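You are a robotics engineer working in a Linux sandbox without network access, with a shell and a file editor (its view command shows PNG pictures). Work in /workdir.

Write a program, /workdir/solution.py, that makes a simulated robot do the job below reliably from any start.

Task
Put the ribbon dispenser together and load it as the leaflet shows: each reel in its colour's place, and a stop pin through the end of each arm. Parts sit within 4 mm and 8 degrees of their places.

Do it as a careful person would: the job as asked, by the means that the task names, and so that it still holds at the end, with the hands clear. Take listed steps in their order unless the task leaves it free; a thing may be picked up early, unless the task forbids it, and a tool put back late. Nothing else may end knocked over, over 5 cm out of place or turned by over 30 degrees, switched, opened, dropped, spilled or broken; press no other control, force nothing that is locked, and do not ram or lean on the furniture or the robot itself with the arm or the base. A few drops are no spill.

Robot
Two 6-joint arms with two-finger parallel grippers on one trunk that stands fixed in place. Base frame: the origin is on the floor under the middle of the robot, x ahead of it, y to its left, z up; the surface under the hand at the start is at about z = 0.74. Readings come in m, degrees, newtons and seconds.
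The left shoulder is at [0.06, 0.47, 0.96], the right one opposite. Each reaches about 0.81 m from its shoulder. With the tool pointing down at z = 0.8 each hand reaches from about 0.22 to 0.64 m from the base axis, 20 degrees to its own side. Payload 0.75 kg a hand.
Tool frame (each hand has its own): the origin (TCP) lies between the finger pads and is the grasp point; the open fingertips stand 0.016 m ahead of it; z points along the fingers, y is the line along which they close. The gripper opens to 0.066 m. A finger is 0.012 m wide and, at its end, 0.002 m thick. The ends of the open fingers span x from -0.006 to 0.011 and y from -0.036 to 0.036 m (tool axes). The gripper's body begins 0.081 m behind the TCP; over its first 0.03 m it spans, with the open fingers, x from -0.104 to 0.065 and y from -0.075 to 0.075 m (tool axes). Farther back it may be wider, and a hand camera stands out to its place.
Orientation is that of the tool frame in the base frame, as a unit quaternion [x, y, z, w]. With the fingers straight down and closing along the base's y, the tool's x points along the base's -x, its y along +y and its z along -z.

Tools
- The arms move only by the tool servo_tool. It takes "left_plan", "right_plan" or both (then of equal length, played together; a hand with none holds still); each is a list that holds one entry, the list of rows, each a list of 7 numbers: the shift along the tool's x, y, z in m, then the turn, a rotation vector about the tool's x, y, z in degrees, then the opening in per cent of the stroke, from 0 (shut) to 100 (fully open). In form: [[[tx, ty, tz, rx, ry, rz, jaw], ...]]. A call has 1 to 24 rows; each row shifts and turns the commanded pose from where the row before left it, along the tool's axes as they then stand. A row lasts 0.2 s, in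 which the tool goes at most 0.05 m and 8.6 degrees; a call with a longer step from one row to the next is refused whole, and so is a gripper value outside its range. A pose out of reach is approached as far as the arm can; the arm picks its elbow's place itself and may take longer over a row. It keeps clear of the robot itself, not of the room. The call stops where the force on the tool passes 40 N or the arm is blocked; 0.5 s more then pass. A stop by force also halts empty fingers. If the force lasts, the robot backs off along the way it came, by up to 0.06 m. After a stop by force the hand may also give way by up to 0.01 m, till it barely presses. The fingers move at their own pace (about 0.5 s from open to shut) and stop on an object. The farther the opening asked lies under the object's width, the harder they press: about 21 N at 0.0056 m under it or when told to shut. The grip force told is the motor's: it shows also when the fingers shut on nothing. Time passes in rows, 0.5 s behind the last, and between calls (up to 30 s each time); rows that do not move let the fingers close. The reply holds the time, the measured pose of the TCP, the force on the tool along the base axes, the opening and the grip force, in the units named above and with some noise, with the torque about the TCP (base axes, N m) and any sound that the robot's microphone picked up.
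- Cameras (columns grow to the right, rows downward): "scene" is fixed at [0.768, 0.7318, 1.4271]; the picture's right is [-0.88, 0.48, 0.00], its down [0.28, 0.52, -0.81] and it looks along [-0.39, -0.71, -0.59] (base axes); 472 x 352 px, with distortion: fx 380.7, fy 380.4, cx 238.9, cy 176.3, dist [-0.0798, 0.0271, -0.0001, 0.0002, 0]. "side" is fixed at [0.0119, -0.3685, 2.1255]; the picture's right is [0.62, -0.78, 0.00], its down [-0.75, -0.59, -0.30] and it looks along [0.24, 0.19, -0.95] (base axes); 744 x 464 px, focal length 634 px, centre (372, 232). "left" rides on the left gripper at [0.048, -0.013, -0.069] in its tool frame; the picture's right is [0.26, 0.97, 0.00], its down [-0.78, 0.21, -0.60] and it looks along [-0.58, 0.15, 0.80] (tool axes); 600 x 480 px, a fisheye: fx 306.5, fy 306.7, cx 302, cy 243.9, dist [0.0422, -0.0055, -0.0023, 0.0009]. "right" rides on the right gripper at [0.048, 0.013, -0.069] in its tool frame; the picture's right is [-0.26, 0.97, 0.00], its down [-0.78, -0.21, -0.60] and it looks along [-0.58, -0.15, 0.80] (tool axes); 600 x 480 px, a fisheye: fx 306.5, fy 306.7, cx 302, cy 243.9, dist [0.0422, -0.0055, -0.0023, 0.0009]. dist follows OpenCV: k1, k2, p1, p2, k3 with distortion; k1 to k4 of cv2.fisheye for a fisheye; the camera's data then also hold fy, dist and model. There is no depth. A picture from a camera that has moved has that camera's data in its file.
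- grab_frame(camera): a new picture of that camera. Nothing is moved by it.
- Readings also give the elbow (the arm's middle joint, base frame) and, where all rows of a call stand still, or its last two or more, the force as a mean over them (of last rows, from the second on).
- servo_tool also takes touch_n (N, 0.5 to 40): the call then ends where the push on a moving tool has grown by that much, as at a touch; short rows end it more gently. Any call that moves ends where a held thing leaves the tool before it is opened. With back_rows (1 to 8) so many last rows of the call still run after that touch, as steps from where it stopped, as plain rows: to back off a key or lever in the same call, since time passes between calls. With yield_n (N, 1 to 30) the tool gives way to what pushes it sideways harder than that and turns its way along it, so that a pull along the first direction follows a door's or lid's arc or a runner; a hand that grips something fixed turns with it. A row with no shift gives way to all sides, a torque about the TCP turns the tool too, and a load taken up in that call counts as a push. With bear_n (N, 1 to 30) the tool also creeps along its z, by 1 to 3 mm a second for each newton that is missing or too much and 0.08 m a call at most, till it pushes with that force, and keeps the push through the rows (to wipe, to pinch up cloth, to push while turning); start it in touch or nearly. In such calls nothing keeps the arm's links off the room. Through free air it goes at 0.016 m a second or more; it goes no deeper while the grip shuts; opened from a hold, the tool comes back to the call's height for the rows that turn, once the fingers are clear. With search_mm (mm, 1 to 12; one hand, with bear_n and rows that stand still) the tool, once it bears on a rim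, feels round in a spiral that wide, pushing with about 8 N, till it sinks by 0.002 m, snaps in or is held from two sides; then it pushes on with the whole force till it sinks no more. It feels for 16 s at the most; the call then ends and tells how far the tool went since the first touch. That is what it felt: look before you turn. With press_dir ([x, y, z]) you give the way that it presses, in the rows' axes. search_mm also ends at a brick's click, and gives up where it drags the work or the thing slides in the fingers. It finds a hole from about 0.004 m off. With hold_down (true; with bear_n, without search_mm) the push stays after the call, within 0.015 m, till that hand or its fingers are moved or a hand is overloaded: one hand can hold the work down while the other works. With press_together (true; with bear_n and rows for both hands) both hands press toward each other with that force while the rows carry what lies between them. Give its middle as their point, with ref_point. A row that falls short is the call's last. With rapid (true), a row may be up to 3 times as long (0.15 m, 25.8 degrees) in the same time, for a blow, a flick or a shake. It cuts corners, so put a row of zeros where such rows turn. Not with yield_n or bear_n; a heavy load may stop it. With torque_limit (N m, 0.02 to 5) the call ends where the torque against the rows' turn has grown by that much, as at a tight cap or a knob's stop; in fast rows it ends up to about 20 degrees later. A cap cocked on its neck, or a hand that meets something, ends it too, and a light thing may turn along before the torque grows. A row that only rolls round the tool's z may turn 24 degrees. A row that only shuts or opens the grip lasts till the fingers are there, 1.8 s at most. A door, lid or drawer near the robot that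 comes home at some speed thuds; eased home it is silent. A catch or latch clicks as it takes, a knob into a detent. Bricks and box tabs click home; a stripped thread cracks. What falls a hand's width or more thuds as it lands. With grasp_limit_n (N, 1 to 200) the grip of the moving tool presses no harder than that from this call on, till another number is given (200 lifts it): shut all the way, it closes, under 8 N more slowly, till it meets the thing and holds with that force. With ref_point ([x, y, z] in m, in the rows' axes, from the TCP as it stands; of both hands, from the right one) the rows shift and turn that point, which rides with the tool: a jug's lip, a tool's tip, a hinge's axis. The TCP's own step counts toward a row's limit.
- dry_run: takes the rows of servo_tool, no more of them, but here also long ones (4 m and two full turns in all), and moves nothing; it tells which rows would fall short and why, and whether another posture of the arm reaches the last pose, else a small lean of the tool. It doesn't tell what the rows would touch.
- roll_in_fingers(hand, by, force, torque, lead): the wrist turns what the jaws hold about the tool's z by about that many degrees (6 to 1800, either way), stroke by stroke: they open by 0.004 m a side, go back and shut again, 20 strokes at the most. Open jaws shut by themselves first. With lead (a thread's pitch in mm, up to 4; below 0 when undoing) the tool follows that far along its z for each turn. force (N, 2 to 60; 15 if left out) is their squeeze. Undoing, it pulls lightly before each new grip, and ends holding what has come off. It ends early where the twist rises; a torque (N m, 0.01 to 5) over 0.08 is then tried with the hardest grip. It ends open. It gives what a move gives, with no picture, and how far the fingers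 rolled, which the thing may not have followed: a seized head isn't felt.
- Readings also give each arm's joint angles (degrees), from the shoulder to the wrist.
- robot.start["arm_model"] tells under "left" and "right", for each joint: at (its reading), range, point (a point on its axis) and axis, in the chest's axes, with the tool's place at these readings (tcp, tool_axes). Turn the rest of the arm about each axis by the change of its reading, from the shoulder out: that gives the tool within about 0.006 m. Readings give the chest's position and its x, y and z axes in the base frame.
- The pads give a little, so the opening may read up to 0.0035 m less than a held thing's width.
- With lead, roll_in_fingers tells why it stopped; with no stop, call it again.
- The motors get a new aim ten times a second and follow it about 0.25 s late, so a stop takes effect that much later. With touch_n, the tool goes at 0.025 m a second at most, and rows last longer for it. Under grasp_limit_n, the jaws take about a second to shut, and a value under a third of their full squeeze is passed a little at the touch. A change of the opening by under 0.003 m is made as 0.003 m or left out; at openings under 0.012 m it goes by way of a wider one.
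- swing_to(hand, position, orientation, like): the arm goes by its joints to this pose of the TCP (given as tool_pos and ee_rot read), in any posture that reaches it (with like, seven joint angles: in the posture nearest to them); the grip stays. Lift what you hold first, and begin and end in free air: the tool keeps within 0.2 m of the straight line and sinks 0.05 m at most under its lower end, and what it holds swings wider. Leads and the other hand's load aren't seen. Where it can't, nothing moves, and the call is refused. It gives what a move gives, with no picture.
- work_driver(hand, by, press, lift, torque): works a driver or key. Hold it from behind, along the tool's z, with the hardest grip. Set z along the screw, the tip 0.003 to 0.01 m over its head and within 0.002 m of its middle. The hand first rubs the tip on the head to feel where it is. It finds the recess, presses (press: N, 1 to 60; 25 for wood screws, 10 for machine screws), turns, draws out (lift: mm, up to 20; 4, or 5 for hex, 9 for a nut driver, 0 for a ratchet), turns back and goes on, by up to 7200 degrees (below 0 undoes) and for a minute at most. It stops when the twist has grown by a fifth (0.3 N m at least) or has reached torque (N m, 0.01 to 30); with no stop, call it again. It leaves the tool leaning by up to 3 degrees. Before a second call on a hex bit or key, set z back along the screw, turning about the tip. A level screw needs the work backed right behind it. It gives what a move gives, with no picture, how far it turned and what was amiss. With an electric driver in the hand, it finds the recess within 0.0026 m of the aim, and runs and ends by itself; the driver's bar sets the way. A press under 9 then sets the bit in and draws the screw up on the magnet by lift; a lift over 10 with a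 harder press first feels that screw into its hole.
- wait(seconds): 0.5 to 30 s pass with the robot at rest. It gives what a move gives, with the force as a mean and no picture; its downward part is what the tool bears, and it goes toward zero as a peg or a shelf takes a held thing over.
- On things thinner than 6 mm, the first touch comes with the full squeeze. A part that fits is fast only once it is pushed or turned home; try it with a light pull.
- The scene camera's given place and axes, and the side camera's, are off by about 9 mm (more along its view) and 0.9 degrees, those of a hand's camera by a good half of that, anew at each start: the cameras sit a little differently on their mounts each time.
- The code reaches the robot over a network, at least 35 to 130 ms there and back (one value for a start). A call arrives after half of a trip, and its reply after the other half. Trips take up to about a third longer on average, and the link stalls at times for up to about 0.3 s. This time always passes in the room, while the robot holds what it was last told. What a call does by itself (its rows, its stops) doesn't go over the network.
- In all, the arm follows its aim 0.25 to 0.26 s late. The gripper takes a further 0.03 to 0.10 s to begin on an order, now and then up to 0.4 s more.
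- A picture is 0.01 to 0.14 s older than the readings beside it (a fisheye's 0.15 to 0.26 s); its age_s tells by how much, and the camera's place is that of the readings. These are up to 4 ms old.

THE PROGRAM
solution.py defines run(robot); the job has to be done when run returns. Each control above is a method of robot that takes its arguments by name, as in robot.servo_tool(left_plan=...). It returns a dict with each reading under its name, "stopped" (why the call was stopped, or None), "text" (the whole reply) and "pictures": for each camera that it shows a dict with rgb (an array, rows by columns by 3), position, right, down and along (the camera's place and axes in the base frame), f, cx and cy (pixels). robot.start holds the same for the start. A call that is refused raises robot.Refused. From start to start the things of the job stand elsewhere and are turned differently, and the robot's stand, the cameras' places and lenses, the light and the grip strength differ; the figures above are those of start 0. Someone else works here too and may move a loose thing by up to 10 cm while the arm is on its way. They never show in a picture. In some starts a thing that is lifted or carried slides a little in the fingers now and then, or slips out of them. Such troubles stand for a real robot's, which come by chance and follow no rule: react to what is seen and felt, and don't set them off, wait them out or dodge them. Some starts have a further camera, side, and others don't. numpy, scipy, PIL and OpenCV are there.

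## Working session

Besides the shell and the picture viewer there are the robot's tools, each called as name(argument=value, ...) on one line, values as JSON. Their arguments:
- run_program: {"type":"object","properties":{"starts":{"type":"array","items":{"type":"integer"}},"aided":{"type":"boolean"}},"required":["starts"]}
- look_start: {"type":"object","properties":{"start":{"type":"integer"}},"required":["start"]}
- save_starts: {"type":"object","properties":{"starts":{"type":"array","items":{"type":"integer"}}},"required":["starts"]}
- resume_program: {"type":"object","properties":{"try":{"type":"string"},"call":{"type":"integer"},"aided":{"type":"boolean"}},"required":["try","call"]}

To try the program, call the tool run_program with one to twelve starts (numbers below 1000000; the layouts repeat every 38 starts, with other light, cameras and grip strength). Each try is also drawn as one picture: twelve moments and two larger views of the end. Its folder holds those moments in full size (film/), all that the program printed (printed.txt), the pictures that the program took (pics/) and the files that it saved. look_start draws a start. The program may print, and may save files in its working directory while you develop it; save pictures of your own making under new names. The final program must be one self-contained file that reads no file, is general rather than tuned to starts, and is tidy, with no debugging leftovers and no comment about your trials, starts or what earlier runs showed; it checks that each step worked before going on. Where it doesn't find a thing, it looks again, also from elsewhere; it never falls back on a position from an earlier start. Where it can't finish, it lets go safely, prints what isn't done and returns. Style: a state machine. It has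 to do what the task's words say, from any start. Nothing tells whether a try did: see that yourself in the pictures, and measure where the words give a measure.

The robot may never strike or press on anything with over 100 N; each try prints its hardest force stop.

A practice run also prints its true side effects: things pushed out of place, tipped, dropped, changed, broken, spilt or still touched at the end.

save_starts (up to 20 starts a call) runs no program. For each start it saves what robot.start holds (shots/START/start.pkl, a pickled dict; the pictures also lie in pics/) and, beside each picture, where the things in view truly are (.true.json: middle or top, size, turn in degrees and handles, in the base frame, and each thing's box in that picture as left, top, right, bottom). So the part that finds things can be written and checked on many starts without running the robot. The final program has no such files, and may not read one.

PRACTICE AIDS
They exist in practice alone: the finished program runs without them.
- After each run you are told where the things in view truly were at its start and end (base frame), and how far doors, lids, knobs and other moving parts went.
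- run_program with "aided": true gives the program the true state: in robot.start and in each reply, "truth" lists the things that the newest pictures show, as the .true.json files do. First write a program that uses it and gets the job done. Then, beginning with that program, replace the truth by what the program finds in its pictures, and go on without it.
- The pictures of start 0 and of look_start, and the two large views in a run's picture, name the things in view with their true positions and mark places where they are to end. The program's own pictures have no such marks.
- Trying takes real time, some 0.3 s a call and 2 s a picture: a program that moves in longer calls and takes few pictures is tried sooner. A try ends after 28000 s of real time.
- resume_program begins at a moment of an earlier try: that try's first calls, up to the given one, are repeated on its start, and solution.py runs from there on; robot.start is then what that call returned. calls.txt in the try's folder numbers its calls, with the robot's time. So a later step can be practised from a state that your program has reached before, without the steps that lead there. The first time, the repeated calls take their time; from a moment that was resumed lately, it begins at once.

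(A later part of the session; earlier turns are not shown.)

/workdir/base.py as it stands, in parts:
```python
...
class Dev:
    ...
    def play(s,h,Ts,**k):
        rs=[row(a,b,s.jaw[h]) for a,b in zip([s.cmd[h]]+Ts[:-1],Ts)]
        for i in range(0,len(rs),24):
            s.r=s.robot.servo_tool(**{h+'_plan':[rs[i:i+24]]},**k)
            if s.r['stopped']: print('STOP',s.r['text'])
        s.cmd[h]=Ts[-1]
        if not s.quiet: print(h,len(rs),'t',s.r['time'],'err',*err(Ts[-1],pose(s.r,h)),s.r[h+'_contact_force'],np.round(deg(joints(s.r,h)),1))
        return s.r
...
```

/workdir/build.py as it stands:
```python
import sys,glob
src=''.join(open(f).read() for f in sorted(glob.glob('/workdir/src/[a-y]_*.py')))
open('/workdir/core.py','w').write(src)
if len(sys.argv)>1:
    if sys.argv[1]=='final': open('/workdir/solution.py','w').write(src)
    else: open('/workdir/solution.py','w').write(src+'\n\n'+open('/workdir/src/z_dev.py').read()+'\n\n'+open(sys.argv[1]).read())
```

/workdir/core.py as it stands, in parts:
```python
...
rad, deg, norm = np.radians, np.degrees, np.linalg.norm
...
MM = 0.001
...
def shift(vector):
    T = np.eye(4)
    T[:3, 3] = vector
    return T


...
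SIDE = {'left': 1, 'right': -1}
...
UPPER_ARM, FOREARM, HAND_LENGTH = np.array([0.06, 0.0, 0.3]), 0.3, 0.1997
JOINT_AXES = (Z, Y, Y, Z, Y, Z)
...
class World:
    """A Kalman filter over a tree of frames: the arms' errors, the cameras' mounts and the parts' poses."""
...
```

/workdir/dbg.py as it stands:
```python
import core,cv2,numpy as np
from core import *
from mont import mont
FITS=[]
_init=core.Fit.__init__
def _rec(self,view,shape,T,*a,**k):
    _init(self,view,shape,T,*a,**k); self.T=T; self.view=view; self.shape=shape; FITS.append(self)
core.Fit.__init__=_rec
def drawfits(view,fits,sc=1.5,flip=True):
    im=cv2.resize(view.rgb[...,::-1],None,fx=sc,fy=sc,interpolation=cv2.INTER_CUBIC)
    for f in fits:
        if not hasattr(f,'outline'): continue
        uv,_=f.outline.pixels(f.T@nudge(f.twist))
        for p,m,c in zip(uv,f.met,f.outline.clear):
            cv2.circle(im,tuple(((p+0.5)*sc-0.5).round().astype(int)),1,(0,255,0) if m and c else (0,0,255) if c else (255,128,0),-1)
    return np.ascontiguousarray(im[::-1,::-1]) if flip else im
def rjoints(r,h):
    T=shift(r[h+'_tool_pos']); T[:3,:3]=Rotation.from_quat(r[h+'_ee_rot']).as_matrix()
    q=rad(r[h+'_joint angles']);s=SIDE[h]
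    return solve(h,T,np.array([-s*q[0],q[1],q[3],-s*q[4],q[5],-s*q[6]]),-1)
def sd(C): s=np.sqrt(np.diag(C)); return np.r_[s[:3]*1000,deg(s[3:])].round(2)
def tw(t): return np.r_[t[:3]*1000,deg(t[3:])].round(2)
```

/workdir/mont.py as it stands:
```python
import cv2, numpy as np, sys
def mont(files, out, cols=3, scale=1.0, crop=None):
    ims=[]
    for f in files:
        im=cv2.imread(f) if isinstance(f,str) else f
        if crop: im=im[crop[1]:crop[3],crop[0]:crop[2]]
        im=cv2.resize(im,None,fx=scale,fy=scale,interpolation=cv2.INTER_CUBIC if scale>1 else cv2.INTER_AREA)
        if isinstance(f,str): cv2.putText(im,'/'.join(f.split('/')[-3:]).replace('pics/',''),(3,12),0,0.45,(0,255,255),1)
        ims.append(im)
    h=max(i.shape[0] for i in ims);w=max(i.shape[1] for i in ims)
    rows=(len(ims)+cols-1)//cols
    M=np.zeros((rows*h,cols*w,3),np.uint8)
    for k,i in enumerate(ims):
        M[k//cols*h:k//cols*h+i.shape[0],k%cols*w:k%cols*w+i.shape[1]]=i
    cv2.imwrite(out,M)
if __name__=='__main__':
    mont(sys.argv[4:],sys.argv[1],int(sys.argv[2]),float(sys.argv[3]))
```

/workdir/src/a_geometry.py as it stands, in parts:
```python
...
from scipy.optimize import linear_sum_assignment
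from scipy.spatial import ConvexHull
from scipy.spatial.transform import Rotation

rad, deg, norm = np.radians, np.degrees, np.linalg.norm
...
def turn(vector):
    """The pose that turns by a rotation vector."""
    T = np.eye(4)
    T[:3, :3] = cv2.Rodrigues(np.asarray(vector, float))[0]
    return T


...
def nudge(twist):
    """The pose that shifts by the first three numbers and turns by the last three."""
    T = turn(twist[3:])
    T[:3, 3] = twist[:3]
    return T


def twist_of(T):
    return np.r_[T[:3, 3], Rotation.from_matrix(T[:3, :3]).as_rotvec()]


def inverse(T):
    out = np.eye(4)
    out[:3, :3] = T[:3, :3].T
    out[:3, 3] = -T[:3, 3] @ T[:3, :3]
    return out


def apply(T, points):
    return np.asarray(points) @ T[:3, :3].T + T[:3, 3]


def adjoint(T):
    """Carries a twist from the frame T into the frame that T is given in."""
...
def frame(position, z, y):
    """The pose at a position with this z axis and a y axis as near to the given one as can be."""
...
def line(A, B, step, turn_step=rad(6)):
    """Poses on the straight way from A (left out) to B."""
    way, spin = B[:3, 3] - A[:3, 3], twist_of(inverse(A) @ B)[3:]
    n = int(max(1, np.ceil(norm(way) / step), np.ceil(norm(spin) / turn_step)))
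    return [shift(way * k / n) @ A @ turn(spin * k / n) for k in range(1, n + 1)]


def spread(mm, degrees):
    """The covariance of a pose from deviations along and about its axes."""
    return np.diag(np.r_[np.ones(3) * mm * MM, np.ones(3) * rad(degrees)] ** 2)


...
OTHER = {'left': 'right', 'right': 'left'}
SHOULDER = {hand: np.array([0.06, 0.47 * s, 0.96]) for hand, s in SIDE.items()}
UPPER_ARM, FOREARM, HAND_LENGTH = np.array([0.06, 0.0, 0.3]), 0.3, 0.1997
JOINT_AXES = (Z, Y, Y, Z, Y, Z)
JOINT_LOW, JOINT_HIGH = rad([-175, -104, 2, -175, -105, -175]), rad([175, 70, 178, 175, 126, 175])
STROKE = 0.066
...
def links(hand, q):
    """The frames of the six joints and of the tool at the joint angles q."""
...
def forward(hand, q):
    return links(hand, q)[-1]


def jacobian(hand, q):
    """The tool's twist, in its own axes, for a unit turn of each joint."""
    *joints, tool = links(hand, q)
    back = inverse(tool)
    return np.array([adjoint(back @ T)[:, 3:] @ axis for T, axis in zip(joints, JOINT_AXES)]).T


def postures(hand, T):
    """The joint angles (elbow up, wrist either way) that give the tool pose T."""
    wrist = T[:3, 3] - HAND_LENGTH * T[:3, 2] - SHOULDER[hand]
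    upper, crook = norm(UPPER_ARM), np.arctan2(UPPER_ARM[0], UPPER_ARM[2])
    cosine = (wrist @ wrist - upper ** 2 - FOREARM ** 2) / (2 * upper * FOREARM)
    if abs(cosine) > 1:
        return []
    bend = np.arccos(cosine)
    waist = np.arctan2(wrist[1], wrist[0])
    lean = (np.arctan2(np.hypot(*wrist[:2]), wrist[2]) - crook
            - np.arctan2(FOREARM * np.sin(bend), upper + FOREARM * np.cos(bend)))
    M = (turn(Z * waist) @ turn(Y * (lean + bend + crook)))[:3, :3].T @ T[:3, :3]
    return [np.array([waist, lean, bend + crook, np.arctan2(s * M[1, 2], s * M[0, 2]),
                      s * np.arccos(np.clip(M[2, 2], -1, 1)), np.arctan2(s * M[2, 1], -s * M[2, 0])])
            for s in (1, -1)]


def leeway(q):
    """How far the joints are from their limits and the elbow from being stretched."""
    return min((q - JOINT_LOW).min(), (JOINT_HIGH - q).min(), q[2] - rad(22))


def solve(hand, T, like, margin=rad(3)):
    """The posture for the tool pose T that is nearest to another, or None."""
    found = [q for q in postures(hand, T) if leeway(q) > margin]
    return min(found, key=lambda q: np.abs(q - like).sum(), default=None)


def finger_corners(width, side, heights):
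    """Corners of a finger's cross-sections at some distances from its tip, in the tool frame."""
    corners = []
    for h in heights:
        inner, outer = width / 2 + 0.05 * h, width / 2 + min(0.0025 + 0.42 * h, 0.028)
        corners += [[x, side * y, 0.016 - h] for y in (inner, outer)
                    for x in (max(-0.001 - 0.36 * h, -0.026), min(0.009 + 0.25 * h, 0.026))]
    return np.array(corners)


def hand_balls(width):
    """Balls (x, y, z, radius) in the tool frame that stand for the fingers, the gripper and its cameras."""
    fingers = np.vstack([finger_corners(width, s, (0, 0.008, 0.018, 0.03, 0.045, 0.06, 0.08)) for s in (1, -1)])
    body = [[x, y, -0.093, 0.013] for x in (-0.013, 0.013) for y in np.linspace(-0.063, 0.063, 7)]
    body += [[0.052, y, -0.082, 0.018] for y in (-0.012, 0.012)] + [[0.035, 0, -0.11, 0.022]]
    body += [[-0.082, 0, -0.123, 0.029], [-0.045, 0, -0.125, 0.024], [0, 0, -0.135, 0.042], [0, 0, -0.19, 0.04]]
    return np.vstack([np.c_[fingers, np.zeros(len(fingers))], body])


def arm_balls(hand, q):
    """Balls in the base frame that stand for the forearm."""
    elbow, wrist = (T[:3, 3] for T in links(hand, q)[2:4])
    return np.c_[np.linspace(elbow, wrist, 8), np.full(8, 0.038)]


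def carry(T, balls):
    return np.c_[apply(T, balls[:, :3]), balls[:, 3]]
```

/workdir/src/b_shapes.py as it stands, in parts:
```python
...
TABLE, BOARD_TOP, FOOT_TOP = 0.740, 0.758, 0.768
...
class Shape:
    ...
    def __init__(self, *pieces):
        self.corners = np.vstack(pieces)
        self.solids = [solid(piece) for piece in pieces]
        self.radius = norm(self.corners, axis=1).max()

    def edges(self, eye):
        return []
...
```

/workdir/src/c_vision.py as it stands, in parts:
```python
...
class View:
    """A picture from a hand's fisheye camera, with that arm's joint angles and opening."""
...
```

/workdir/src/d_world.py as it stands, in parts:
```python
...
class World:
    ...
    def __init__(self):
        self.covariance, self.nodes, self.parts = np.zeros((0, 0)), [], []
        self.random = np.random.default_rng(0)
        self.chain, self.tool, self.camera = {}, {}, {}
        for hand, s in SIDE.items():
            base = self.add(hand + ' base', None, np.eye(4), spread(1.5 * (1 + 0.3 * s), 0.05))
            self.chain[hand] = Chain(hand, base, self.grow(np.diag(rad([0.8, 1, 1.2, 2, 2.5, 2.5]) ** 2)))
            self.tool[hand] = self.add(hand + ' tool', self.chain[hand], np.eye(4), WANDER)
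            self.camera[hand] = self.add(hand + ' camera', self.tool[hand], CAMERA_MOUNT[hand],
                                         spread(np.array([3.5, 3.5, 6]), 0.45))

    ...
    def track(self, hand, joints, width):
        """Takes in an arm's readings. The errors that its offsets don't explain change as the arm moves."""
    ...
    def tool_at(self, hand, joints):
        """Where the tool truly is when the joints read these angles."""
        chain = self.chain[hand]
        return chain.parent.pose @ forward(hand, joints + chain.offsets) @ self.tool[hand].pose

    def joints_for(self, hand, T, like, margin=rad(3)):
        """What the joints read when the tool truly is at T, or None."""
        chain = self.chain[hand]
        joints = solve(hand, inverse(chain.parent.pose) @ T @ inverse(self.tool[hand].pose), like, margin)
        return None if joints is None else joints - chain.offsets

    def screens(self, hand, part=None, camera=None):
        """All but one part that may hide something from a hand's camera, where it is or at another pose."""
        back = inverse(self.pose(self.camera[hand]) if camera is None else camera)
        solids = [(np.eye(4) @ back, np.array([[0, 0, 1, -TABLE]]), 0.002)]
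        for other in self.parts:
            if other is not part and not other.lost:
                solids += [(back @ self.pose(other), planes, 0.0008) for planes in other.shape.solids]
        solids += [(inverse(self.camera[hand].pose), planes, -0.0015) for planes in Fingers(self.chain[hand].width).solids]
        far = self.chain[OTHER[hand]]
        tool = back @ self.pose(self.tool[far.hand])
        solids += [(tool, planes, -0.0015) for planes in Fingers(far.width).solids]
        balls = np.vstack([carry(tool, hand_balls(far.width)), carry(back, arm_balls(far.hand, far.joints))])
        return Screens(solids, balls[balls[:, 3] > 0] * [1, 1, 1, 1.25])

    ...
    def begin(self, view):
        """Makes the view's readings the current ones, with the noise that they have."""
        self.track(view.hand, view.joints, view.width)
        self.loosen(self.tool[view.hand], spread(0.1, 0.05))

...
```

```bash
cd /workdir && grep -n "STOP" runs/009_start0/printed.txt | head; grep -n "^left [0-9]" runs/009_start0/printed.txt | cut -c1-200; grep -n "stopped in" runs/009_start0/printed.txt | cut -c1-300|head -3; cat > t12.py <<'E'
from dbg import *
import pickle
np.set_printoptions(suppress=True,linewidth=200,precision=2)
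rec=pickle.load(open('runs/009_start0/rec.pkl','rb'))
for h,k,st,sg,a,r in rec:
    if st==2.5: print(h,k,deg(a).round(0),deg(a-rjoints(r,h))*1,sg,[x for x in r if 'short' in x or 'row' in x])
E
python3 t12.py
```

```text
3:left 12 t 437.7 err [121.5 105.1  57.3] [ -9.6 -36.  -17.6] [-3.5, 3.9, -1.1] [-35.   15.3  87.5  10.1  41.2 -22.3]
4:left 4 t 439.1 err [201.6  64.4  86.8] [ -9.6 -35.7 -17.6] [-5.1, 3.5, 0.0] [-33.6  39.8  70.7  10.3  33.4 -22.2]
5:left 1 t 440.2 err [204.4  62.4  88.1] [-10.  -36.2 -17.8] [-1.6, 0.0, 1.0] [-33.5  40.2  70.   10.   33.3 -21.6]
51:left 2 t 448.2 err [-0.4  3.3 -4.1] [ 0.8  0.5 -0.1] [0.1, -0.1, 1.6] [-49.5  45.6  70.5   0.1  64.9 -49.4]
26:stopped in row 2 (left hand): the force on the tool changed by as much as was asked; the commanded pose now lies on the row's line, as far along as the tool got stopped in row 2 (left hand): the force on the tool changed by as much as was asked; the commanded pose now lies on the row's line, as f
27:{'stopped': "stopped in row 2 (left hand): the force on the tool changed by as much as was asked; the commanded pose now lies on the row's line, as far along as the tool got", 'time': 441.3, 'left_tool_pos': [0.6054, 0.1328, 0.8838], 'left_ee_rot': [0.152, 0.936, -0.082, 0.308], 'left_contact_for
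left 0 [-36.  23.  79.   3.  84. -19.] [0.33 0.47 0.31 0.52 0.17 0.34] [1 1 1 1 1 1] []
left 1 [-12.  -4.  99.   3.  88. -27.] [ 0.05 -0.66  0.38  0.98  0.23 -0.64] [ 1 -1  1  1  1 -1] []
left 2 [-22.   4.  95. -18.  58.  51.] [-0.68 -0.72 -0.73  1.   -0.13 -0.07] [-1 -1 -1  1  1  1] []
left 3 [-42. -10. 130. -95. -17.  86.] [ 0.44  0.4   0.05 -1.98  0.09  2.47] [ 1  1  1  1  1 -1] []
left 4 [-29. -22. 122.   2.  62.  -1.] [ 0.08  0.71 -1.1   0.62  0.46 -0.66] [ 1  1 -1  1  1 -1] []
left 5 [-39.   5.  95.  -6.  61.  13.] [-0.41  0.5  -0.72  0.3   0.15 -0.08] [-1  1 -1 -1  1  1] []
left 6 [-35. -29. 124.   6.  74. -36.] [-1.02  0.03  0.07  0.51  0.45 -0.89] [-1 -1  1 -1  1 -1] []
left 7 [-20.  -6. 109.  -3.  76.   9.] [ 0.27 -0.54  0.36  0.45 -0.01  0.35] [ 1 -1  1 -1  1  1] []
left 8 [-18. -31. 154. -96.  20. 111.] [ 0.48 -0.08  0.3   0.34  0.1   0.57] [ 1 -1  1  1  1  1] []
left 9 [ -21.  -19.  128. -171.  -52.  163.] [-0.66  0.75 -0.06  0.91 -0.46 -0.77] [-1  1  1  1 -1 -1] []
left 10 [-29.  -6. 125. -23.  19.  32.] [-0.53  0.69  0.34  1.12 -0.3  -0.4 ] [-1  1  1  1  1  1] []
left 11 [  1. -30. 141. -67.  64. 104.] [-0.7   0.35 -0.72  0.71 -0.39  0.24] [-1  1 -1  1  1  1] []
left 12 [-18. -53. 150.  -3.  27.   9.] [-0.31  0.3   0.13  0.4  -0.16  0.15] [-1 -1  1  1 -1  1] []
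left 13 [-10. -16. 137. -74.  50. 104.] [ 0.29  0.48 -0.65  0.52 -0.33 -0.53] [ 1  1 -1  1  1 -1] []
left 14 [ -54.   13.   79. -155.  -55.  133.] [-23.84  20.19 -36.99 -11.31 -61.84 -14.75] [-1 -1 -1  1  1 -1] []
left 15 [-34. -18. 114. -17.  44.  31.] [ -41.95  -12.73   -6.31   67.5   -14.35 -110.71] [-1 -1 -1  1 -1 -1] []
left 16 [ -60.  -12.  118. -157.  -47.  134.] [-48.71  -4.69 -22.14 -30.16 -77.69 -18.98] [-1  1 -1 -1 -1 -1] []
left 17 [-28.   2.  93.   5.  63.  -8.] [-26.61  -1.5   -2.57  51.32  29.   -76.17] [-1  1 -1  1  1 -1] []
left 19 [ -57.  -31.  138. -128.  -51.   96.] [ -65.72  -34.92   -2.71   14.63 -109.1   -56.94] [ 1 -1 -1  1 -1 -1] []
left 20 [-56. -19. 141. -90. -27.  73.] [ -55.31  -32.33    6.83   48.66 -101.13  -96.45] [-1 -1  1 -1  1  1] []
left 21 [ -22.   -5.  125. -111.   18.  126.] [-26.61 -25.06  25.4    2.97 -51.35 -26.77] [-1 -1 -1  1 -1  1] []
right 0 [  0. -21. 128.  43.  39. -63.] [ 1.03 -0.29 -0.14 -1.79 -0.62  1.39] [ 1 -1  1 -1 -1  1] []
right 2 [  58.    8.   95.  152.  -54. -122.] [0.42 0.46 0.57 0.04 0.21 0.58] [1 1 1 1 1 1] []
right 3 [49.  7. 94.  4. 69. -9.] [ 0.3   0.7   0.23  0.02  0.11 -0.39] [ 1  1  1  1 -1 -1] []
right 4 [ 35.  -8. 116. -22.  51.  45.] [ 0.37  0.57 -0.72 -0.69 -0.09 -0.23] [ 1  1 -1 -1 -1 -1] []
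right 5 [ 14.  -3. 110.  46.  40. -71.] [ 0.19 -0.91  0.52 -1.12 -0.88  0.62] [-1 -1  1 -1 -1 -1] []
right 6 [ 20.   8.  83.   5.  71. -16.] [-0.16 -1.03 -0.28 -0.35 -0.56 -0.16] [-1 -1 -1  1 -1 -1] []
right 7 [ 34. -14. 133. -34.  40.  54.] [ 0.44  0.74  0.28 -0.57  0.35  0.1 ] [ 1  1  1 -1  1  1] []
right 8 [  3. -31. 133.  22.  55. -38.] [ 0.06  0.45  0.08 -1.23 -0.05  1.2 ] [-1  1  1  1 -1  1] []
right 9 [ 13. -25. 127.  14.  62. -53.] [ 0.1   0.78 -1.22 -1.07 -0.01  0.61] [-1  1 -1 -1 -1 -1] []
right 10 [ 34.   7. 101.  46.  35. -60.] [ 0.31 -0.84  0.35 -0.4   0.2  -0.03] [ 1 -1  1  1  1 -1] []
right 11 [37. -2. 95.  2. 72. 10.] [-0.5  -0.44 -0.67  0.07 -0.1   0.24] [-1 -1 -1  1 -1  1] []
right 12 [  1. -38. 145.  77.  50. -94.] [ 0.1  -0.07 -1.06 -0.65 -0.5   0.82] [-1 -1 -1  1  1  1] []
right 13 [ 12. -13. 118.  18.  53. -40.] [ 0.14  0.64  0.2  -1.33 -0.49  1.07] [-1  1  1 -1 -1  1] []
right 14 [42. 20. 72. -3. 81.  4.] [-0.26 -1.18  0.88 -0.29 -0.64  0.36] [-1 -1  1 -1 -1  1] []
right 15 [ -9. -38. 143.  54.  53. -82.] [ 1.02  0.46 -1.24 -1.67 -0.66  1.5 ] [ 1  1 -1 -1 -1  1] []
right 16 [ -4. -18. 133.  59.  45. -94.] [-0.07 -0.41 -0.12 -1.4  -0.61  0.85] [-1 -1  1 -1 -1 -1] []
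right 17 [ 28.  11.  83.  -0.  81. -14.] [-0.16 -1.    0.8  -0.66 -0.19  0.44] [-1 -1  1 -1  1  1] []
right 18 [ 30.   4.  88.  -1.  85. -12.] [-0.2  -0.78  0.48 -0.45  0.17  0.48] [-1 -1  1 -1  1  1] []
right 19 [45. -2. 96. -2. 76.  2.] [ 0.42 -0.54  0.36 -0.31  0.1   0.51] [ 1 -1  1 -1  1  1] []
right 20 [ 36.   4. 106. -31.  50.  65.] [-0.54  0.55 -0.58 -0.12  0.04  0.25] [-1  1 -1  1  1  1] []
right 21 [ 49.   9. 105.  -8.  32.  14.] [ 0.07  0.77  0.38  0.42 -0.55 -0.74] [ 1  1  1  1 -1 -1] []
```

```bash
cd /workdir && cat > t12.py <<'E'
from dbg import *
import pickle
from scipy.optimize import least_squares
np.set_printoptions(suppress=True,linewidth=200,precision=2)
def grav(h,q):
    F=links(h,q); ms=[(1,0.8,apply(F[1],UPPER_ARM*0.7)),(2,0.75,apply(F[2],Z*0.16)),(4,0.9,apply(F[5],Z*0.09))]
    return np.array([sum(m*9.8*np.cross(c-F[j][:3,3],-Z)@(F[j][:3,:3]@JOINT_AXES[j]) for k,m,c in ms if k>=j) for j in range(6)])
def jj(r,h):
    q=rad(r[h+'_joint angles']);s=SIDE[h]; return np.array([-s*q[0],q[1],q[3],-s*q[4],q[5],-s*q[6]])
rec=pickle.load(open('runs/009_start0/rec.pkl','rb'))
for H in SIDE:
    R=[x for x in rec if x[0]==H and (H=='right' or x[1]<14)]
    print(H,'joint reading vs ik(pose): mean',deg(np.mean([jj(x[5],H)-rjoints(x[5],H) for x in R],0)),'sd',deg(np.std([jj(x[5],H)-rjoints(x[5],H) for x in R],0)))
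    print(' pose vs fk(joints)',tw(np.mean([twist_of(inverse(forward(H,jj(x[5],H)))@forward(H,rjoints(x[5],H))) for x in R],0)),tw(np.std([twist_of(inverse(forward(H,jj(x[5],H)))@forward(H,rjoints(x[5],H))) for x in R],0)))
    A=np.array([x[4] for x in R]).reshape(-1,6,6);Q=np.array([jj(x[5],H) for x in R]).reshape(-1,6,6);S=np.array([x[3] for x in R]).reshape(-1,6,6)[:,0]
    G=np.array([grav(H,a[0]) for a in A])
    def cen(x): return np.array([[solve(H,nudge(x)@forward(H,a),a,-1)-q for a,q in zip(aa[1:5],qq[1:5])] for aa,qq in zip(A,Q)]).mean(1)
    o=least_squares(lambda x:deg(cen(x[:6])-G*x[6:]).ravel(),np.zeros(12),x_scale=1e-3); print('E',tw(o.x[:6]),'g deg/Nm',deg(o.x[6:]),'res',o.fun.reshape(-1,6).std(0),'G range',G.min(0),G.max(0))
    e=deg(A-Q)*S[:,None]
    b=(e[:,3]+e[:,4]-e[:,1]-e[:,2])/4; print('half band',b.mean(0),b.std(0)); print(' corr w |g|',[np.polyfit(np.abs(G[:,j]),b[:,j],1) for j in (1,2,4)])
    print(' repeat same dir',(e[:,2]-e[:,1]).mean(0),(e[:,2]-e[:,1]).std(0),(e[:,4]-e[:,3]).mean(0),(e[:,4]-e[:,3]).std(0),' creep',(e[:,5]-e[:,4]).mean(0),(e[:,5]-e[:,4]).std(0))
E
python3 t12.py; sed -n 5,30p runs/009_start0/printed.txt | cut -c1-200 | grep -i "left\|time"
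```

```text
left joint reading vs ik(pose): mean [-0.01  0.08 -0.12  0.05  0.05 -0.01] sd [0.06 0.05 0.05 0.23 0.08 0.25]
 pose vs fk(joints) [ 0.32 -0.   -0.03  0.01 -0.05 -0.05] [0.29 0.27 0.27 0.06 0.06 0.05]
E [ 10.09 -14.61   5.9   -0.79  -0.52   0.04] g deg/Nm [-9.17 -0.12 -0.1  -0.42 -0.58  0.  ] res [0.07 0.11 0.14 0.14 0.11 0.13] G range [ 0.    0.04  3.62 -0.2  -0.26  0.  ] [0.   7.37 4.45 0.61 0.66 0.  ]
half band [0.37 0.47 0.43 0.12 0.19 0.24] [0.12 0.17 0.08 0.17 0.1  0.22]
 corr w |g| [array([0.08, 0.17]), array([0.06, 0.21]), array([-0.22,  0.24])]
 repeat same dir [ 0.02  0.07  0.01  0.    0.04 -0.14] [0.23 0.16 0.18 0.8  0.21 0.84] [ 0.01  0.02 -0.01 -0.28  0.04 -0.09] [0.23 0.17 0.21 0.65 0.26 0.75]  creep [-0.04 -0.07 -0.09 -0.06 -0.06 -0.01] [0.06 0.07 0.05 0.1  0.06 0.07]
right joint reading vs ik(pose): mean [ 0.    0.09 -0.12 -0.03  0.05 -0.02] sd [0.05 0.05 0.05 0.1  0.08 0.11]
 pose vs fk(joints) [ 0.24  0.1  -0.11 -0.01 -0.05  0.04] [0.26 0.3  0.29 0.06 0.06 0.06]
E [18.79 20.96  7.4   1.09 -0.97 -0.03] g deg/Nm [-5.18 -0.15 -0.18 -0.88 -0.46  0.  ] res [0.09 0.1  0.1  0.09 0.13 0.14] G range [ 0.    1.08  3.69 -0.56 -0.25  0.  ] [0.   7.35 4.17 0.3  0.44 0.  ]
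half band [0.37 0.51 0.5  0.21 0.17 0.25] [0.12 0.14 0.09 0.08 0.07 0.12]
 corr w |g| [array([0.07, 0.21]), array([ 0.2 , -0.31]), array([-0.09,  0.18])]
 repeat same dir [-0.05  0.05 -0.07  0.   -0.   -0.05] [0.21 0.17 0.16 0.29 0.18 0.3 ] [ 0.03 -0.    0.04  0.    0.01 -0.07] [0.21 0.16 0.24 0.31 0.26 0.35]  creep [-0.03 -0.07 -0.13 -0.08 -0.04 -0.09] [0.06 0.08 0.1  0.14 0.08 0.13]
left 1 t 440.2 err [204.4  62.4  88.1] [-10.  -36.2 -17.8] [-1.6, 0.0, 1.0] [-33.5  40.2  70.   10.   33.3 -21.6]
time: 441.3
left_tool_pos: [0.6054, 0.1328, 0.8838]
left_ee_rot: [0.152, 0.936, -0.082, 0.308]
left_contact_force: [4.7, -4.0, -0.3]
left_ft_torque: [0.02, 0.08, 0.01]
left_gripper_width: 0.0
left_gripper_force: 15.6
left_joint angles: [33.5, 40.8, 0.0, 69.7, -10.3, 33.3, 21.7]
left_elbow: [0.2609, 0.3372, 1.148]
left joints allow a turn about the tool's z of: [190.0, -150.0]
stopped in row 2 (left hand): the force on the tool changed by as much as was asked; the commanded pose now lies on the row's line, as far along as the tool got stopped in row 2 (left hand): the force
{'stopped': "stopped in row 2 (left hand): the force on the tool changed by as much as was asked; the commanded pose now lies on the row's line, as far along as the tool got", 'time': 441.3, 'left_too
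```

```bash
cd /workdir && cat > t13.py <<'E'
from dbg import *
import core,pickle
from scipy.optimize import least_squares
np.set_printoptions(suppress=True,linewidth=200,precision=3)
def jj(r,h):
    q=rad(r[h+'_joint angles']);s=SIDE[h]; return np.array([-s*q[0],q[1],q[3],-s*q[4],q[5],-s*q[6]])
def P(r,h):
    T=shift(r[h+'_tool_pos']); T[:3,:3]=Rotation.from_quat(r[h+'_ee_rot']).as_matrix(); return T
rec=pickle.load(open('runs/009_start0/rec.pkl','rb'))[::2]
def f(x):
    core.UPPER_ARM=np.array([x[0],0,x[1]]);core.FOREARM=x[2];core.HAND_LENGTH=x[3]
    return np.array([tw0(inverse(forward(h,jj(r,h))@nudge(np.r_[x[4:6],0,x[6:9]]))@P(r,h)) for h,k,st,sg,a,r in rec]).ravel()
tw0=lambda T:twist_of(T)*[1e3,1e3,1e3,300,300,300]
o=least_squares(f,[.06,.3,.3,.1997,0,0,0,0,0],x_scale=1e-3);print(o.x*1000,o.fun.reshape(-1,6).std(0))
w=[x for x in pickle.load(open('runs/009_start0/rec.pkl','rb')) if x[0]=='right']
print('idle left arm noise',np.std([x[5]['left_tool_pos'] for x in w[20:]],0)*1000,np.std([x[5]['left_ee_rot'] for x in w[20:]],0),np.std([x[5]['left_joint angles'] for x in w[20:]],0),np.std([x[5]['left_gripper_width'] for x in w[20:]]))
print([x[5]['left_joint angles'] for x in w[20:60:8]])
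E
python3 t13.py
```

```text
[ 59.506 300.013 300.044 199.72   -0.101   0.047  -0.089  -0.91   -0.114] [0.271 0.203 0.238 0.31  0.322 0.37 ]
idle left arm noise [0.056 0.209 0.441] [0. 0. 0. 0.] [0.029 0.066 0.    0.    0.    0.    0.048] 1.3877787807814457e-17
[[-22.6, -2.0, 0.0, 118.2, 41.0, 44.4, -66.1], [-22.6, -2.0, 0.0, 118.2, 41.0, 44.4, -66.0], [-22.7, -2.1, 0.0, 118.2, 41.0, 44.4, -66.0], [-22.7, -2.1, 0.0, 118.2, 41.0, 44.4, -66.0], [-22.7, -2.1, 0.0, 118.2, 41.0, 44.4, -66.0]]
```

```bash
cd /workdir && sed -i 's/np.array(\[0.06, 0.0, 0.3\]), 0.3, 0.1997/np.array([0.05955, 0.0, 0.3]), 0.3, 0.1997/' src/a_geometry.py && python3 - <<'E'
s=open('/workdir/src/a_geometry.py').read()
a=s.index('def postures'); b=s.index('def finger_corners')
s=s[:a]+'''def leeway(q):
    """How far the joints are from their limits, from a stretched elbow and from a straight wrist."""
    return min((q - JOINT_LOW).min(), (JOINT_HIGH - q).min())


def solve(hand, T):
    """The joint angles (elbow up, wrist bent forward) that give the tool pose T, or None."""
    wrist = T[:3, 3] - HAND_LENGTH * T[:3, 2] - SHOULDER[hand]
    upper, crook = norm(UPPER_ARM), np.arctan2(UPPER_ARM[0], UPPER_ARM[2])
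    cosine = (wrist @ wrist - upper ** 2 - FOREARM ** 2) / (2 * upper * FOREARM)
    if abs(cosine) > 1:
        return None
    bend = np.arccos(cosine)
    waist = np.arctan2(wrist[1], wrist[0])
    lean = (np.arctan2(np.hypot(*wrist[:2]), wrist[2]) - crook
            - np.arctan2(FOREARM * np.sin(bend), upper + FOREARM * np.cos(bend)))
    M = (turn(Z * waist) @ turn(Y * (lean + bend + crook)))[:3, :3].T @ T[:3, :3]
    return np.array([waist, lean, bend + crook, np.arctan2(M[1, 2], M[0, 2]), np.arccos(np.clip(M[2, 2], -1, 1)),
                     np.arctan2(M[2, 1], -M[2, 0])])


def read_joints(reply, hand):
    """An arm's joint angles from a reply, refined by the tool's pose, which is told more finely."""
    s, told = SIDE[hand], rad(reply[hand + '_joint angles'])
    q = np.array([-s * told[0], told[1], told[3], -s * told[4], told[5], -s * told[6]])
    T = shift(reply[hand + '_tool_pos'])
    T[:3, :3] = Rotation.from_quat(reply[hand + '_ee_rot']).as_matrix()
    scale = np.repeat([10.0, 0.8], 3)
    J = jacobian(hand, q) * scale[:, None]
    return q + np.linalg.solve(J.T @ J + np.eye(6), J.T @ (scale * twist_of(inverse(forward(hand, q)) @ T)))


'''+s[b:]
s=s.replace("rad([-175, -104, 2, -175, -105, -175])","rad([-175, -104, 22, -175, 6, -175])")
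open('/workdir/src/a_geometry.py','w').write(s)
s=open('/workdir/src/d_world.py').read()
a=s.index('    def joints_for'); b=s.index('    def screens')
s=s[:a]+'''    def joints_for(self, hand, T, margin=rad(2)):
        """What the joints read when the tool truly is at T, or None if that is out of reach."""
        chain = self.chain[hand]
        joints = solve(hand, inverse(chain.parent.pose) @ T @ inverse(self.tool[hand].pose))
        if joints is None or leeway(joints - chain.offsets) < margin:
            return None
        return joints - chain.offsets

'''+s[b:]
open('/workdir/src/d_world.py','w').write(s)
s=open('/workdir/dbg.py').read()
a=s.index('def rjoints'); b=s.index('def sd')
open('/workdir/dbg.py','w').write(s[:a]+'rjoints=read_joints\n'+s[b:])
E
cat > src/f_motion.py <<'E'


# ---------------------------------------------------------------- keeping clear

class Trouble(Exception):
    """A step can't be done or didn't work."""


class Room:
    """What one arm, with what it holds, has to keep clear of as things stand now."""

    def __init__(self, world, hand, width=None, ignore=(), load=None):
        self.world, self.hand = world, hand
        held = [part for part in world.parts if part.parent is world.tool[hand]]
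        loads = [(part.shape, part.pose) for part in held if part not in ignore] if load is None else [load]
        self.balls = np.vstack([hand_balls(world.chain[hand].width if width is None else width)]
                               + [carry(T, shape.balls) for shape, T in loads])
        solids = [np.array([[0, 0, 1, -TABLE]])] + list(world.fences)
        for part in world.parts:
            if part not in held and part not in ignore and not part.lost:
                T = world.pose(part)
                solids += [np.c_[planes[:, :3] @ T[:3, :3].T, planes[:, 3] - planes[:, :3] @ T[:3, :3].T @ T[:3, 3]]
                           for planes in part.shape.solids]
        self.planes = np.vstack(solids).astype(np.float32)
        self.starts = np.cumsum([0] + [len(planes) for planes in solids[:-1]])
        far = world.chain[OTHER[hand]]
        self.far = self.body(far.hand, far.joints, hand_balls(far.width))

    def body(self, hand, joints, balls):
        return np.vstack([carry(self.world.tool_at(hand, joints), balls), arm_balls(hand, joints)])

    def gap(self, joints, apart=0.025):
        """The least distance from things at these joint angles; from the other arm, what is over apart."""
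        balls = self.body(self.hand, joints, self.balls)
        heights = np.c_[balls[:, :3], np.ones(len(balls))].astype(np.float32) @ self.planes.T
        things = (np.maximum.reduceat(heights, self.starts, axis=1).min(1) - balls[:, 3]).min()
        arm = (cdist(balls[:, :3], self.far[:, :3]) - balls[:, 3:] - self.far[:, 3]).min()
        return min(things, arm - apart)

    def free(self, a, b, margin):
        """Whether the straight way of the joints is clear; near its ends it may be as tight as they are."""
        length = np.abs(b - a) @ LEVERS
        ends = self.gap(a) - 0.002, self.gap(b) - 0.002
        for s in np.linspace(0, 1, int(length / 0.02) + 2)[1:-1]:
            wanted = min(margin, ends[0] + 0.1 * s * length, ends[1] + 0.1 * (1 - s) * length)
            if self.gap(a + s * (b - a)) < wanted:
                return False
        return True

    def route(self, start, goal, margin=0.025):
        """Joint angles to pass on the way to a goal, the goal included."""
        if self.free(start, goal, margin):
            return [goal]
        world, hand, random = self.world, self.hand, self.world.random
        ends = [world.tool_at(hand, q) for q in (start, goal)]
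        for attempt in range(200):
            rise = min(0.03 + 0.02 * attempt, random.uniform(0.06, 0.25))
            scatter = min(0.004 * attempt, 0.08)
            vias = [world.joints_for(hand, shift(rise * (Z - 0.3 * T[:3, 2]) + scatter * random.standard_normal(3)) @ T
                                     @ turn(3 * scatter * random.standard_normal(3))) for T in ends]
            vias = [q for q in vias if q is not None and self.gap(q) > margin]
            for way in [[q] for q in vias] + [vias] * (len(vias) == 2):
                if all(self.free(a, b, margin) for a, b in zip([start] + way, way + [goal])):
                    return way + [goal]
        raise Trouble(f'no clear way for the {hand} arm')


# ---------------------------------------------------------------- driving the arms

LEVERS = np.array([0.6, 0.6, 0.45, 0.2, 0.22, 0.1])
PLAY = rad([0.36, 0.48, 0.46, 0.18, 0.18, 0.22])
SCATTER = rad([0.1, 0.11, 0.12, 0.1, 0.09, 0.12])
SAG = rad([0.0, -0.6, -0.5, 0.0, -0.1, 0.0])


class Arm:
    """One arm. Its joints stick: each trails its command by its play, to either side of a slowly changing lag."""

    def __init__(self, rig, hand):
        self.rig, self.world, self.hand = rig, rig.world, hand
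        self.tool, self.chain = self.world.tool[hand], self.world.chain[hand]
        self.command, self.lag = self.chain.joints.copy(), SAG.copy()
        self.opening, self.command_known = STROKE, False

    @property
    def pose(self):
        return self.world.pose(self.tool)

    @property
    def force(self):
        reply = self.rig.reply
        return np.array(reply.get(self.hand + '_mean force', reply[self.hand + '_contact_force']))

    @property
    def width(self):
        return self.chain.width

    def reach(self, T):
        joints = self.world.joints_for(self.hand, T, 0.0)
        if joints is None:
            raise Trouble(f'out of reach for the {self.hand} arm')
        return joints

    def send(self, commands, **options):
        """Commands joint angles, as rows of tool steps. Gives whether all rows ran."""
        path = [self.command]
        for goal in commands:
            start = path[-1]
            step = twist_of(inverse(forward(self.hand, start)) @ forward(self.hand, goal))
            n = max(norm(step[:3]) / 0.03, norm(step[3:]) / rad(6), np.abs(goal - start).sum() / rad(12), 1)
            path += list(np.linspace(start, goal, int(np.ceil(n)) + 1)[1:])
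        poses = [forward(self.hand, q) for q in path]
        steps = [twist_of(inverse(a) @ b) for a, b in zip(poses, poses[1:])]
        rows = [[*s[:3].tolist(), *deg(s[3:]).tolist(), float(100 * self.opening / STROKE)] for s in steps]
        for first in range(0, len(rows), 24):
            reply = self.rig.call('servo_tool', **{self.hand + '_plan': [rows[first:first + 24]]}, **options)
            self.command = path[min(first + 24, len(rows))]
            if reply['stopped'] or 'short' in reply['text']:
                self.command, self.command_known = self.chain.joints + self.lag, False
                return False
        if 'bear_n' in options or 'yield_n' in options:
            self.command, self.command_known = self.chain.joints + self.lag, False
        return True

    def follow(self, path, free=True, **options):
        """Leads the joints through some angles, making up for their play. In free air the lag is learnt."""
        start = last = self.chain.joints.copy()
        lead, way, commands = self.command - start, np.zeros(6), []
        for joints in path:
            moving = np.abs(joints - last) > rad(0.02)
            way = np.where(moving, np.sign(joints - last), way)
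            lead = np.where(moving, self.lag + way * PLAY, lead)
            commands.append(joints + lead)
            last = np.where(moving, joints, last)
        done = self.send(commands, **options)
        if done and free and self.command_known:
            self.lag = np.where(way != 0, self.command - self.chain.joints - way * PLAY, self.lag)
        return done

    def glide(self, T, step=0.01, **options):
        """Moves the tool along a straight line."""
        return self.follow([self.reach(P) for P in line(self.pose, T, step)], **options)

    def anchor(self):
        """Makes the command known again by giving it as a pose in the base frame."""
        T, s, q = forward(self.hand, self.command), SIDE[self.hand], deg(self.command).tolist()
        try:
            reply = self.rig.call('swing_to', hand=self.hand, position=T[:3, 3].tolist(),
                                  orientation=Rotation.from_matrix(T[:3, :3]).as_quat().tolist(),
                                  like=[-s * q[0], q[1], 0.0, q[2], -s * q[3], q[4], -s * q[5]])
            self.command_known = not reply['stopped']
        except self.rig.robot.Refused:
            self.command_known = False

    def travel(self, T, ignore=()):
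        """Takes the tool through free air to a pose, round whatever stands in the way."""
        goal = self.reach(T)
        for _ in range(3):
            room = Room(self.world, self.hand, ignore=ignore)
            if not self.command_known and room.gap(self.chain.joints) > 0.015:
                self.anchor()
            way = room.route(self.chain.joints, goal)
            before = ([self.chain.joints] + way)[-2]
            rest = np.abs(goal - before) @ LEVERS
            ease = [goal + (before - goal) * left / rest for left in (0.03, 0.015, 0.005) if left < rest]
            if self.follow(way[:-1] + ease + [goal]):
                if not self.command_known and room.gap(self.chain.joints) > 0.015:
                    self.anchor()
                return
        raise Trouble(f'the {self.hand} arm was stopped on its way')

    def miss(self, T, point):
        """The twist that takes a frame fixed in the tool to where it is when the tool is at T."""
        return twist_of(inverse(self.pose @ point) @ T @ point)

    def trim(self, T, point, tolerance, free=True):
        """One small step toward T, by those joints whose own scatter does the least harm to the point."""
        J = adjoint(inverse(point)) @ jacobian(self.hand, self.chain.joints) / tolerance[:, None]
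        wanted, best = self.miss(T, point) / tolerance, (np.inf, None)
        for used in itertools.product((False, True), repeat=6):
            part = J * used
            step = np.linalg.solve(part.T @ part + np.eye(6) / rad(8) ** 2, part.T @ wanted)
            cost = norm(part @ step - wanted) ** 2 + norm(part * SCATTER) ** 2
            best = min(best, (cost, step), key=lambda pair: pair[0])
        return self.follow([self.chain.joints + best[1] * k for k in (0.6, 1.0)], free)

    def settle(self, T, mm=1.0, degrees=1.5, point=np.eye(4), tries=6):
        """Trims until a frame fixed in the tool is within the tolerances, given along and about its own axes."""
        tolerance = np.sqrt(np.diag(spread(np.array(mm), np.array(degrees))))
        for _ in range(tries):
            if np.abs(self.miss(T, point) / tolerance).max() < 1:
                return True
            self.trim(T, point, tolerance)
        return np.abs(self.miss(T, point) / tolerance).max() < 1

    def grip(self, opening, force=200):
        self.opening = float(np.clip(opening, 0, STROKE))
        self.send([self.command], grasp_limit_n=force)


class Rig:
    """The robot's controls, with every reply passed on to the estimate."""

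    def __init__(self, robot, world):
        self.robot, self.world = robot, world
        self.take(robot.start)
        self.arms = {hand: Arm(self, hand) for hand in SIDE}

    def take(self, reply):
        self.reply = reply
        for hand in SIDE:
            self.world.track(hand, read_joints(reply, hand), reply[hand + '_gripper_width'])

    def call(self, tool, **arguments):
        self.take(getattr(self.robot, tool)(**arguments))
        return self.reply

    def view(self, hand):
        """A picture from a hand's camera, taken when the arms are at rest."""
        self.call('wait', seconds=0.5)
        picture = self.robot.grab_frame(camera=hand)['pictures'][hand]
        chain = self.world.chain[hand]
        view = View(picture, hand, chain.joints, chain.width)
        self.world.begin(view)
        return view
E
python3 - <<'E'
s=open('/workdir/src/a_geometry.py').read()
s=s.replace("from scipy.spatial import ConvexHull\n","from scipy.spatial import ConvexHull\nfrom scipy.spatial.distance import cdist\n")
open('/workdir/src/a_geometry.py','w').write(s)
s=open('/workdir/src/d_world.py').read()
s=s.replace("self.covariance, self.nodes, self.parts = np.zeros((0, 0)), [], []","self.covariance, self.nodes, self.parts, self.fences = np.zeros((0, 0)), [], [], []")
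open('/workdir/src/d_world.py','w').write(s)
s=open('/workdir/src/b_shapes.py').read()
s=s.replace("""        self.radius = norm(self.corners, axis=1).max()
""","""        self.radius = norm(self.corners, axis=1).max()
        self.balls = np.c_[self.corners, np.zeros(len(self.corners))]
""")
open('/workdir/src/b_shapes.py','w').write(s)
E
python3 build.py; python3 - <<'E'
import sys; sys.path.insert(0,'/workdir')
from dbg import *
import pickle,glob,json
# where things are across the layouts
rows=[]
for i in range(38):
    T={}
    for f in glob.glob(f'/workdir/shots/{i}/pics/*.true.json'):
        for t in json.load(open(f))['things']: T[(t['name'],tuple(t['centre']))]=t
    g=lambda n:[t for t in T.values() if n in t['name']]
    R=np.array([t['centre'] for t in g('reel')]);P=np.array([t['centre'] for t in g('pin')]);u=g('upright')[0];f=g('foot')[0]
    print(i,'foot',f['centre'][:2],f['yaw'],'up',u['centre'][:2],u['yaw'],'reelx %.2f-%.2f'%(R[:,0].min(),R[:,0].max()),'y %.2f %.2f | %.2f %.2f'%(R[:,1].max(),R[R[:,1]>0,1].min(),R[R[:,1]<0,1].max(),R[:,1].min()),'pin %.2f'%P[:,0].max())
E
```

```text
0 foot [0.445, 0.018] 83.0 up [0.49, 0.341] -87.0 reelx 0.28-0.39 y 0.42 0.24 | -0.19 -0.36 pin 0.52
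1 foot [0.46, 0.015] -108.0 up [0.509, 0.349] -95.0 reelx 0.30-0.41 y 0.45 0.27 | -0.19 -0.37 pin 0.53
2 foot [0.453, -0.035] 10.0 up [0.622, 0.309] -24.0 reelx 0.30-0.41 y 0.43 0.26 | -0.20 -0.37 pin 0.53
3 foot [0.454, 0.007] -118.0 up [0.502, 0.342] -90.0 reelx 0.31-0.39 y 0.43 0.26 | -0.20 -0.37 pin 0.53
4 foot [0.489, -0.058] -10.0 up [0.541, 0.263] -87.0 reelx 0.34-0.45 y 0.34 0.17 | -0.29 -0.46 pin 0.59
5 foot [0.457, 0.02] -118.0 up [0.615, 0.334] -159.0 reelx 0.29-0.41 y 0.46 0.28 | -0.20 -0.38 pin 0.54
6 foot [0.557, -0.001] -171.0 up [0.507, 0.279] -90.0 reelx 0.31-0.41 y 0.36 0.19 | -0.30 -0.47 pin 0.55
7 foot [0.457, 0.042] -167.0 up [0.493, 0.36] -91.0 reelx 0.30-0.40 y 0.45 0.28 | -0.16 -0.34 pin 0.54
8 foot [0.566, -0.017] -85.0 up [0.695, 0.274] 156.0 reelx 0.40-0.51 y 0.41 0.23 | -0.23 -0.41 pin 0.64
9 foot [0.439, 0.035] 161.0 up [0.489, 0.306] -87.0 reelx 0.29-0.39 y 0.39 0.21 | -0.25 -0.42 pin 0.53
10 foot [0.496, -0.036] -97.0 up [0.671, 0.246] -152.0 reelx 0.35-0.46 y 0.37 0.20 | -0.25 -0.43 pin 0.58
11 foot [0.468, 0.046] -8.0 up [0.498, 0.348] -89.0 reelx 0.26-0.42 y 0.43 0.26 | -0.20 -0.37 pin 0.53
12 foot [0.508, -0.1] -59.0 up [0.542, 0.247] -89.0 reelx 0.32-0.44 y 0.33 0.16 | -0.29 -0.47 pin 0.58
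13 foot [0.471, 0.067] -69.0 up [0.496, 0.372] -91.0 reelx 0.30-0.46 y 0.46 0.29 | -0.21 -0.40 pin 0.54
14 foot [0.482, 0.059] -162.0 up [0.507, 0.321] -91.0 reelx 0.30-0.45 y 0.41 0.24 | -0.26 -0.43 pin 0.54
15 foot [0.447, -0.042] 134.0 up [0.608, 0.298] 70.0 reelx 0.29-0.39 y 0.37 0.20 | -0.24 -0.41 pin 0.52
16 foot [0.484, 0.075] -180.0 up [0.589, 0.272] -11.0 reelx 0.30-0.40 y 0.44 0.26 | -0.19 -0.36 pin 0.54
17 foot [0.459, 0.014] -166.0 up [0.594, 0.261] 172.0 reelx 0.30-0.39 y 0.42 0.25 | -0.19 -0.36 pin 0.52
18 foot [0.444, 0.004] 179.0 up [0.499, 0.347] -86.0 reelx 0.29-0.46 y 0.42 0.25 | -0.19 -0.36 pin 0.53
19 foot [0.445, -0.007] -171.0 up [0.63, 0.279] 106.0 reelx 0.30-0.41 y 0.38 0.20 | -0.23 -0.40 pin 0.53
20 foot [0.628, 0.1] -3.0 up [0.591, 0.366] -83.0 reelx 0.38-0.49 y 0.44 0.26 | -0.20 -0.37 pin 0.63
21 foot [0.455, -0.104] -83.0 up [0.485, 0.247] -89.0 reelx 0.29-0.39 y 0.33 0.16 | -0.28 -0.46 pin 0.53
22 foot [0.459, 0.007] -84.0 up [0.624, 0.313] 52.0 reelx 0.30-0.41 y 0.46 0.28 | -0.18 -0.35 pin 0.54
23 foot [0.447, 0.054] 79.0 up [0.501, 0.354] -89.0 reelx 0.29-0.39 y 0.44 0.26 | -0.19 -0.36 pin 0.52
24 foot [0.443, -0.006] -51.0 up [0.502, 0.314] -87.0 reelx 0.30-0.41 y 0.39 0.22 | -0.24 -0.41 pin 0.52
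25 foot [0.442, 0.043] 169.0 up [0.502, 0.346] -92.0 reelx 0.29-0.41 y 0.44 0.26 | -0.20 -0.37 pin 0.52
26 foot [0.451, -0.062] 87.0 up [0.508, 0.246] -83.0 reelx 0.29-0.41 y 0.32 0.14 | -0.26 -0.44 pin 0.54
27 foot [0.451, -0.069] -4.0 up [0.489, 0.256] -92.0 reelx 0.29-0.44 y 0.35 0.17 | -0.28 -0.46 pin 0.54
28 foot [0.453, -0.003] -22.0 up [0.494, 0.339] -90.0 reelx 0.27-0.40 y 0.42 0.25 | -0.19 -0.36 pin 0.54
29 foot [0.495, 0.009] 19.0 up [0.638, 0.332] -9.0 reelx 0.34-0.44 y 0.43 0.25 | -0.18 -0.36 pin 0.58
30 foot [0.539, 0.013] 105.0 up [0.599, 0.284] -89.0 reelx 0.39-0.49 y 0.37 0.20 | -0.24 -0.41 pin 0.62
31 foot [0.455, 0.054] 17.0 up [0.494, 0.356] -96.0 reelx 0.29-0.41 y 0.46 0.28 | -0.20 -0.37 pin 0.53
32 foot [0.459, -0.039] -111.0 up [0.498, 0.312] -94.0 reelx 0.29-0.42 y 0.41 0.23 | -0.26 -0.45 pin 0.54
33 foot [0.45, 0.037] 134.0 up [0.489, 0.341] -94.0 reelx 0.28-0.40 y 0.44 0.26 | -0.20 -0.38 pin 0.54
34 foot [0.525, -0.01] -174.0 up [0.49, 0.238] -90.0 reelx 0.30-0.40 y 0.32 0.15 | -0.30 -0.47 pin 0.53
35 foot [0.45, -0.06] -105.0 up [0.508, 0.332] -85.0 reelx 0.30-0.41 y 0.41 0.23 | -0.26 -0.43 pin 0.54
36 foot [0.49, 0.068] 47.0 up [0.554, 0.381] -87.0 reelx 0.32-0.45 y 0.46 0.28 | -0.18 -0.36 pin 0.57
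37 foot [0.494, -0.002] 68.0 up [0.551, 0.352] -91.0 reelx 0.33-0.44 y 0.44 0.27 | -0.20 -0.37 pin 0.58
```

```bash
cd /workdir
cat > src/z_dev.py <<'E'
import pickle,os,time,sys
np.set_printoptions(suppress=True,linewidth=200,precision=2)
def sd(C): s=np.sqrt(np.abs(np.diag(C))); return np.r_[s[:3]*1000,deg(s[3:])].round(2)
def tw(t): return np.r_[t[:3]*1000,deg(t[3:])].round(2)
E
cat > exp1.py <<'E'
def run(robot):
    W=World(); rig=Rig(robot,W); V=[]
    def tp(x,y,z,tilt,yaw): return shift([x,y,z])@turn(Z*rad(yaw))@turn(Y*rad(-tilt))@frame(0*Z,-Z,Y)
    def snap(h):
        rig.call('wait',seconds=0.5); g=robot.grab_frame(camera=h); V.append((g['pictures'][h],h,{k:v for k,v in rig.reply.items() if k not in('pictures','text')}))
    rig.arms['right'].travel(tp(0.25,-0.42,1.05,0,20))
    for h,s in SIDE.items():
        a=rig.arms[h]
        for (x,y,z,t,yaw),w in zip([(0.38,0.08,1.02,-10,-10),(0.30,0.30,1.03,-10,0),(0.45,0.32,1.02,-15,15),(0.50,0.22,1.02,-5,-50),(0.25,0.42,1.05,0,-20)],(66,66,66,66,30)):
            a.opening=w*MM; T=tp(x,s*y,z,t,s*yaw); a.travel(T); print(h,tw(a.miss(T,np.eye(4))),a.command_known,deg(a.lag)); snap(h)
    pickle.dump(V,open('views.pkl','wb'))
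    a=rig.arms['left']; T=tp(0.4,0.15,0.95,10,-30); a.travel(T); P=shift(0.03*Z)
    for k in range(6):
        T=T@shift(W.random.uniform(-.004,.004,3)); n=[]
        for i in range(6):
            m=a.miss(T,P); n.append(tw(m)[:3])
            if np.abs(m[:2]).max()<0.0003 and abs(m[2])<0.0015: break
            a.trim(T,P,np.r_[.0003,.0003,.0015,rad(1.5),rad(1.5),rad(3)])
        print(*n,tw(m)[3:])
E
python3 build.py exp1.py
```

```text
(no output)
```

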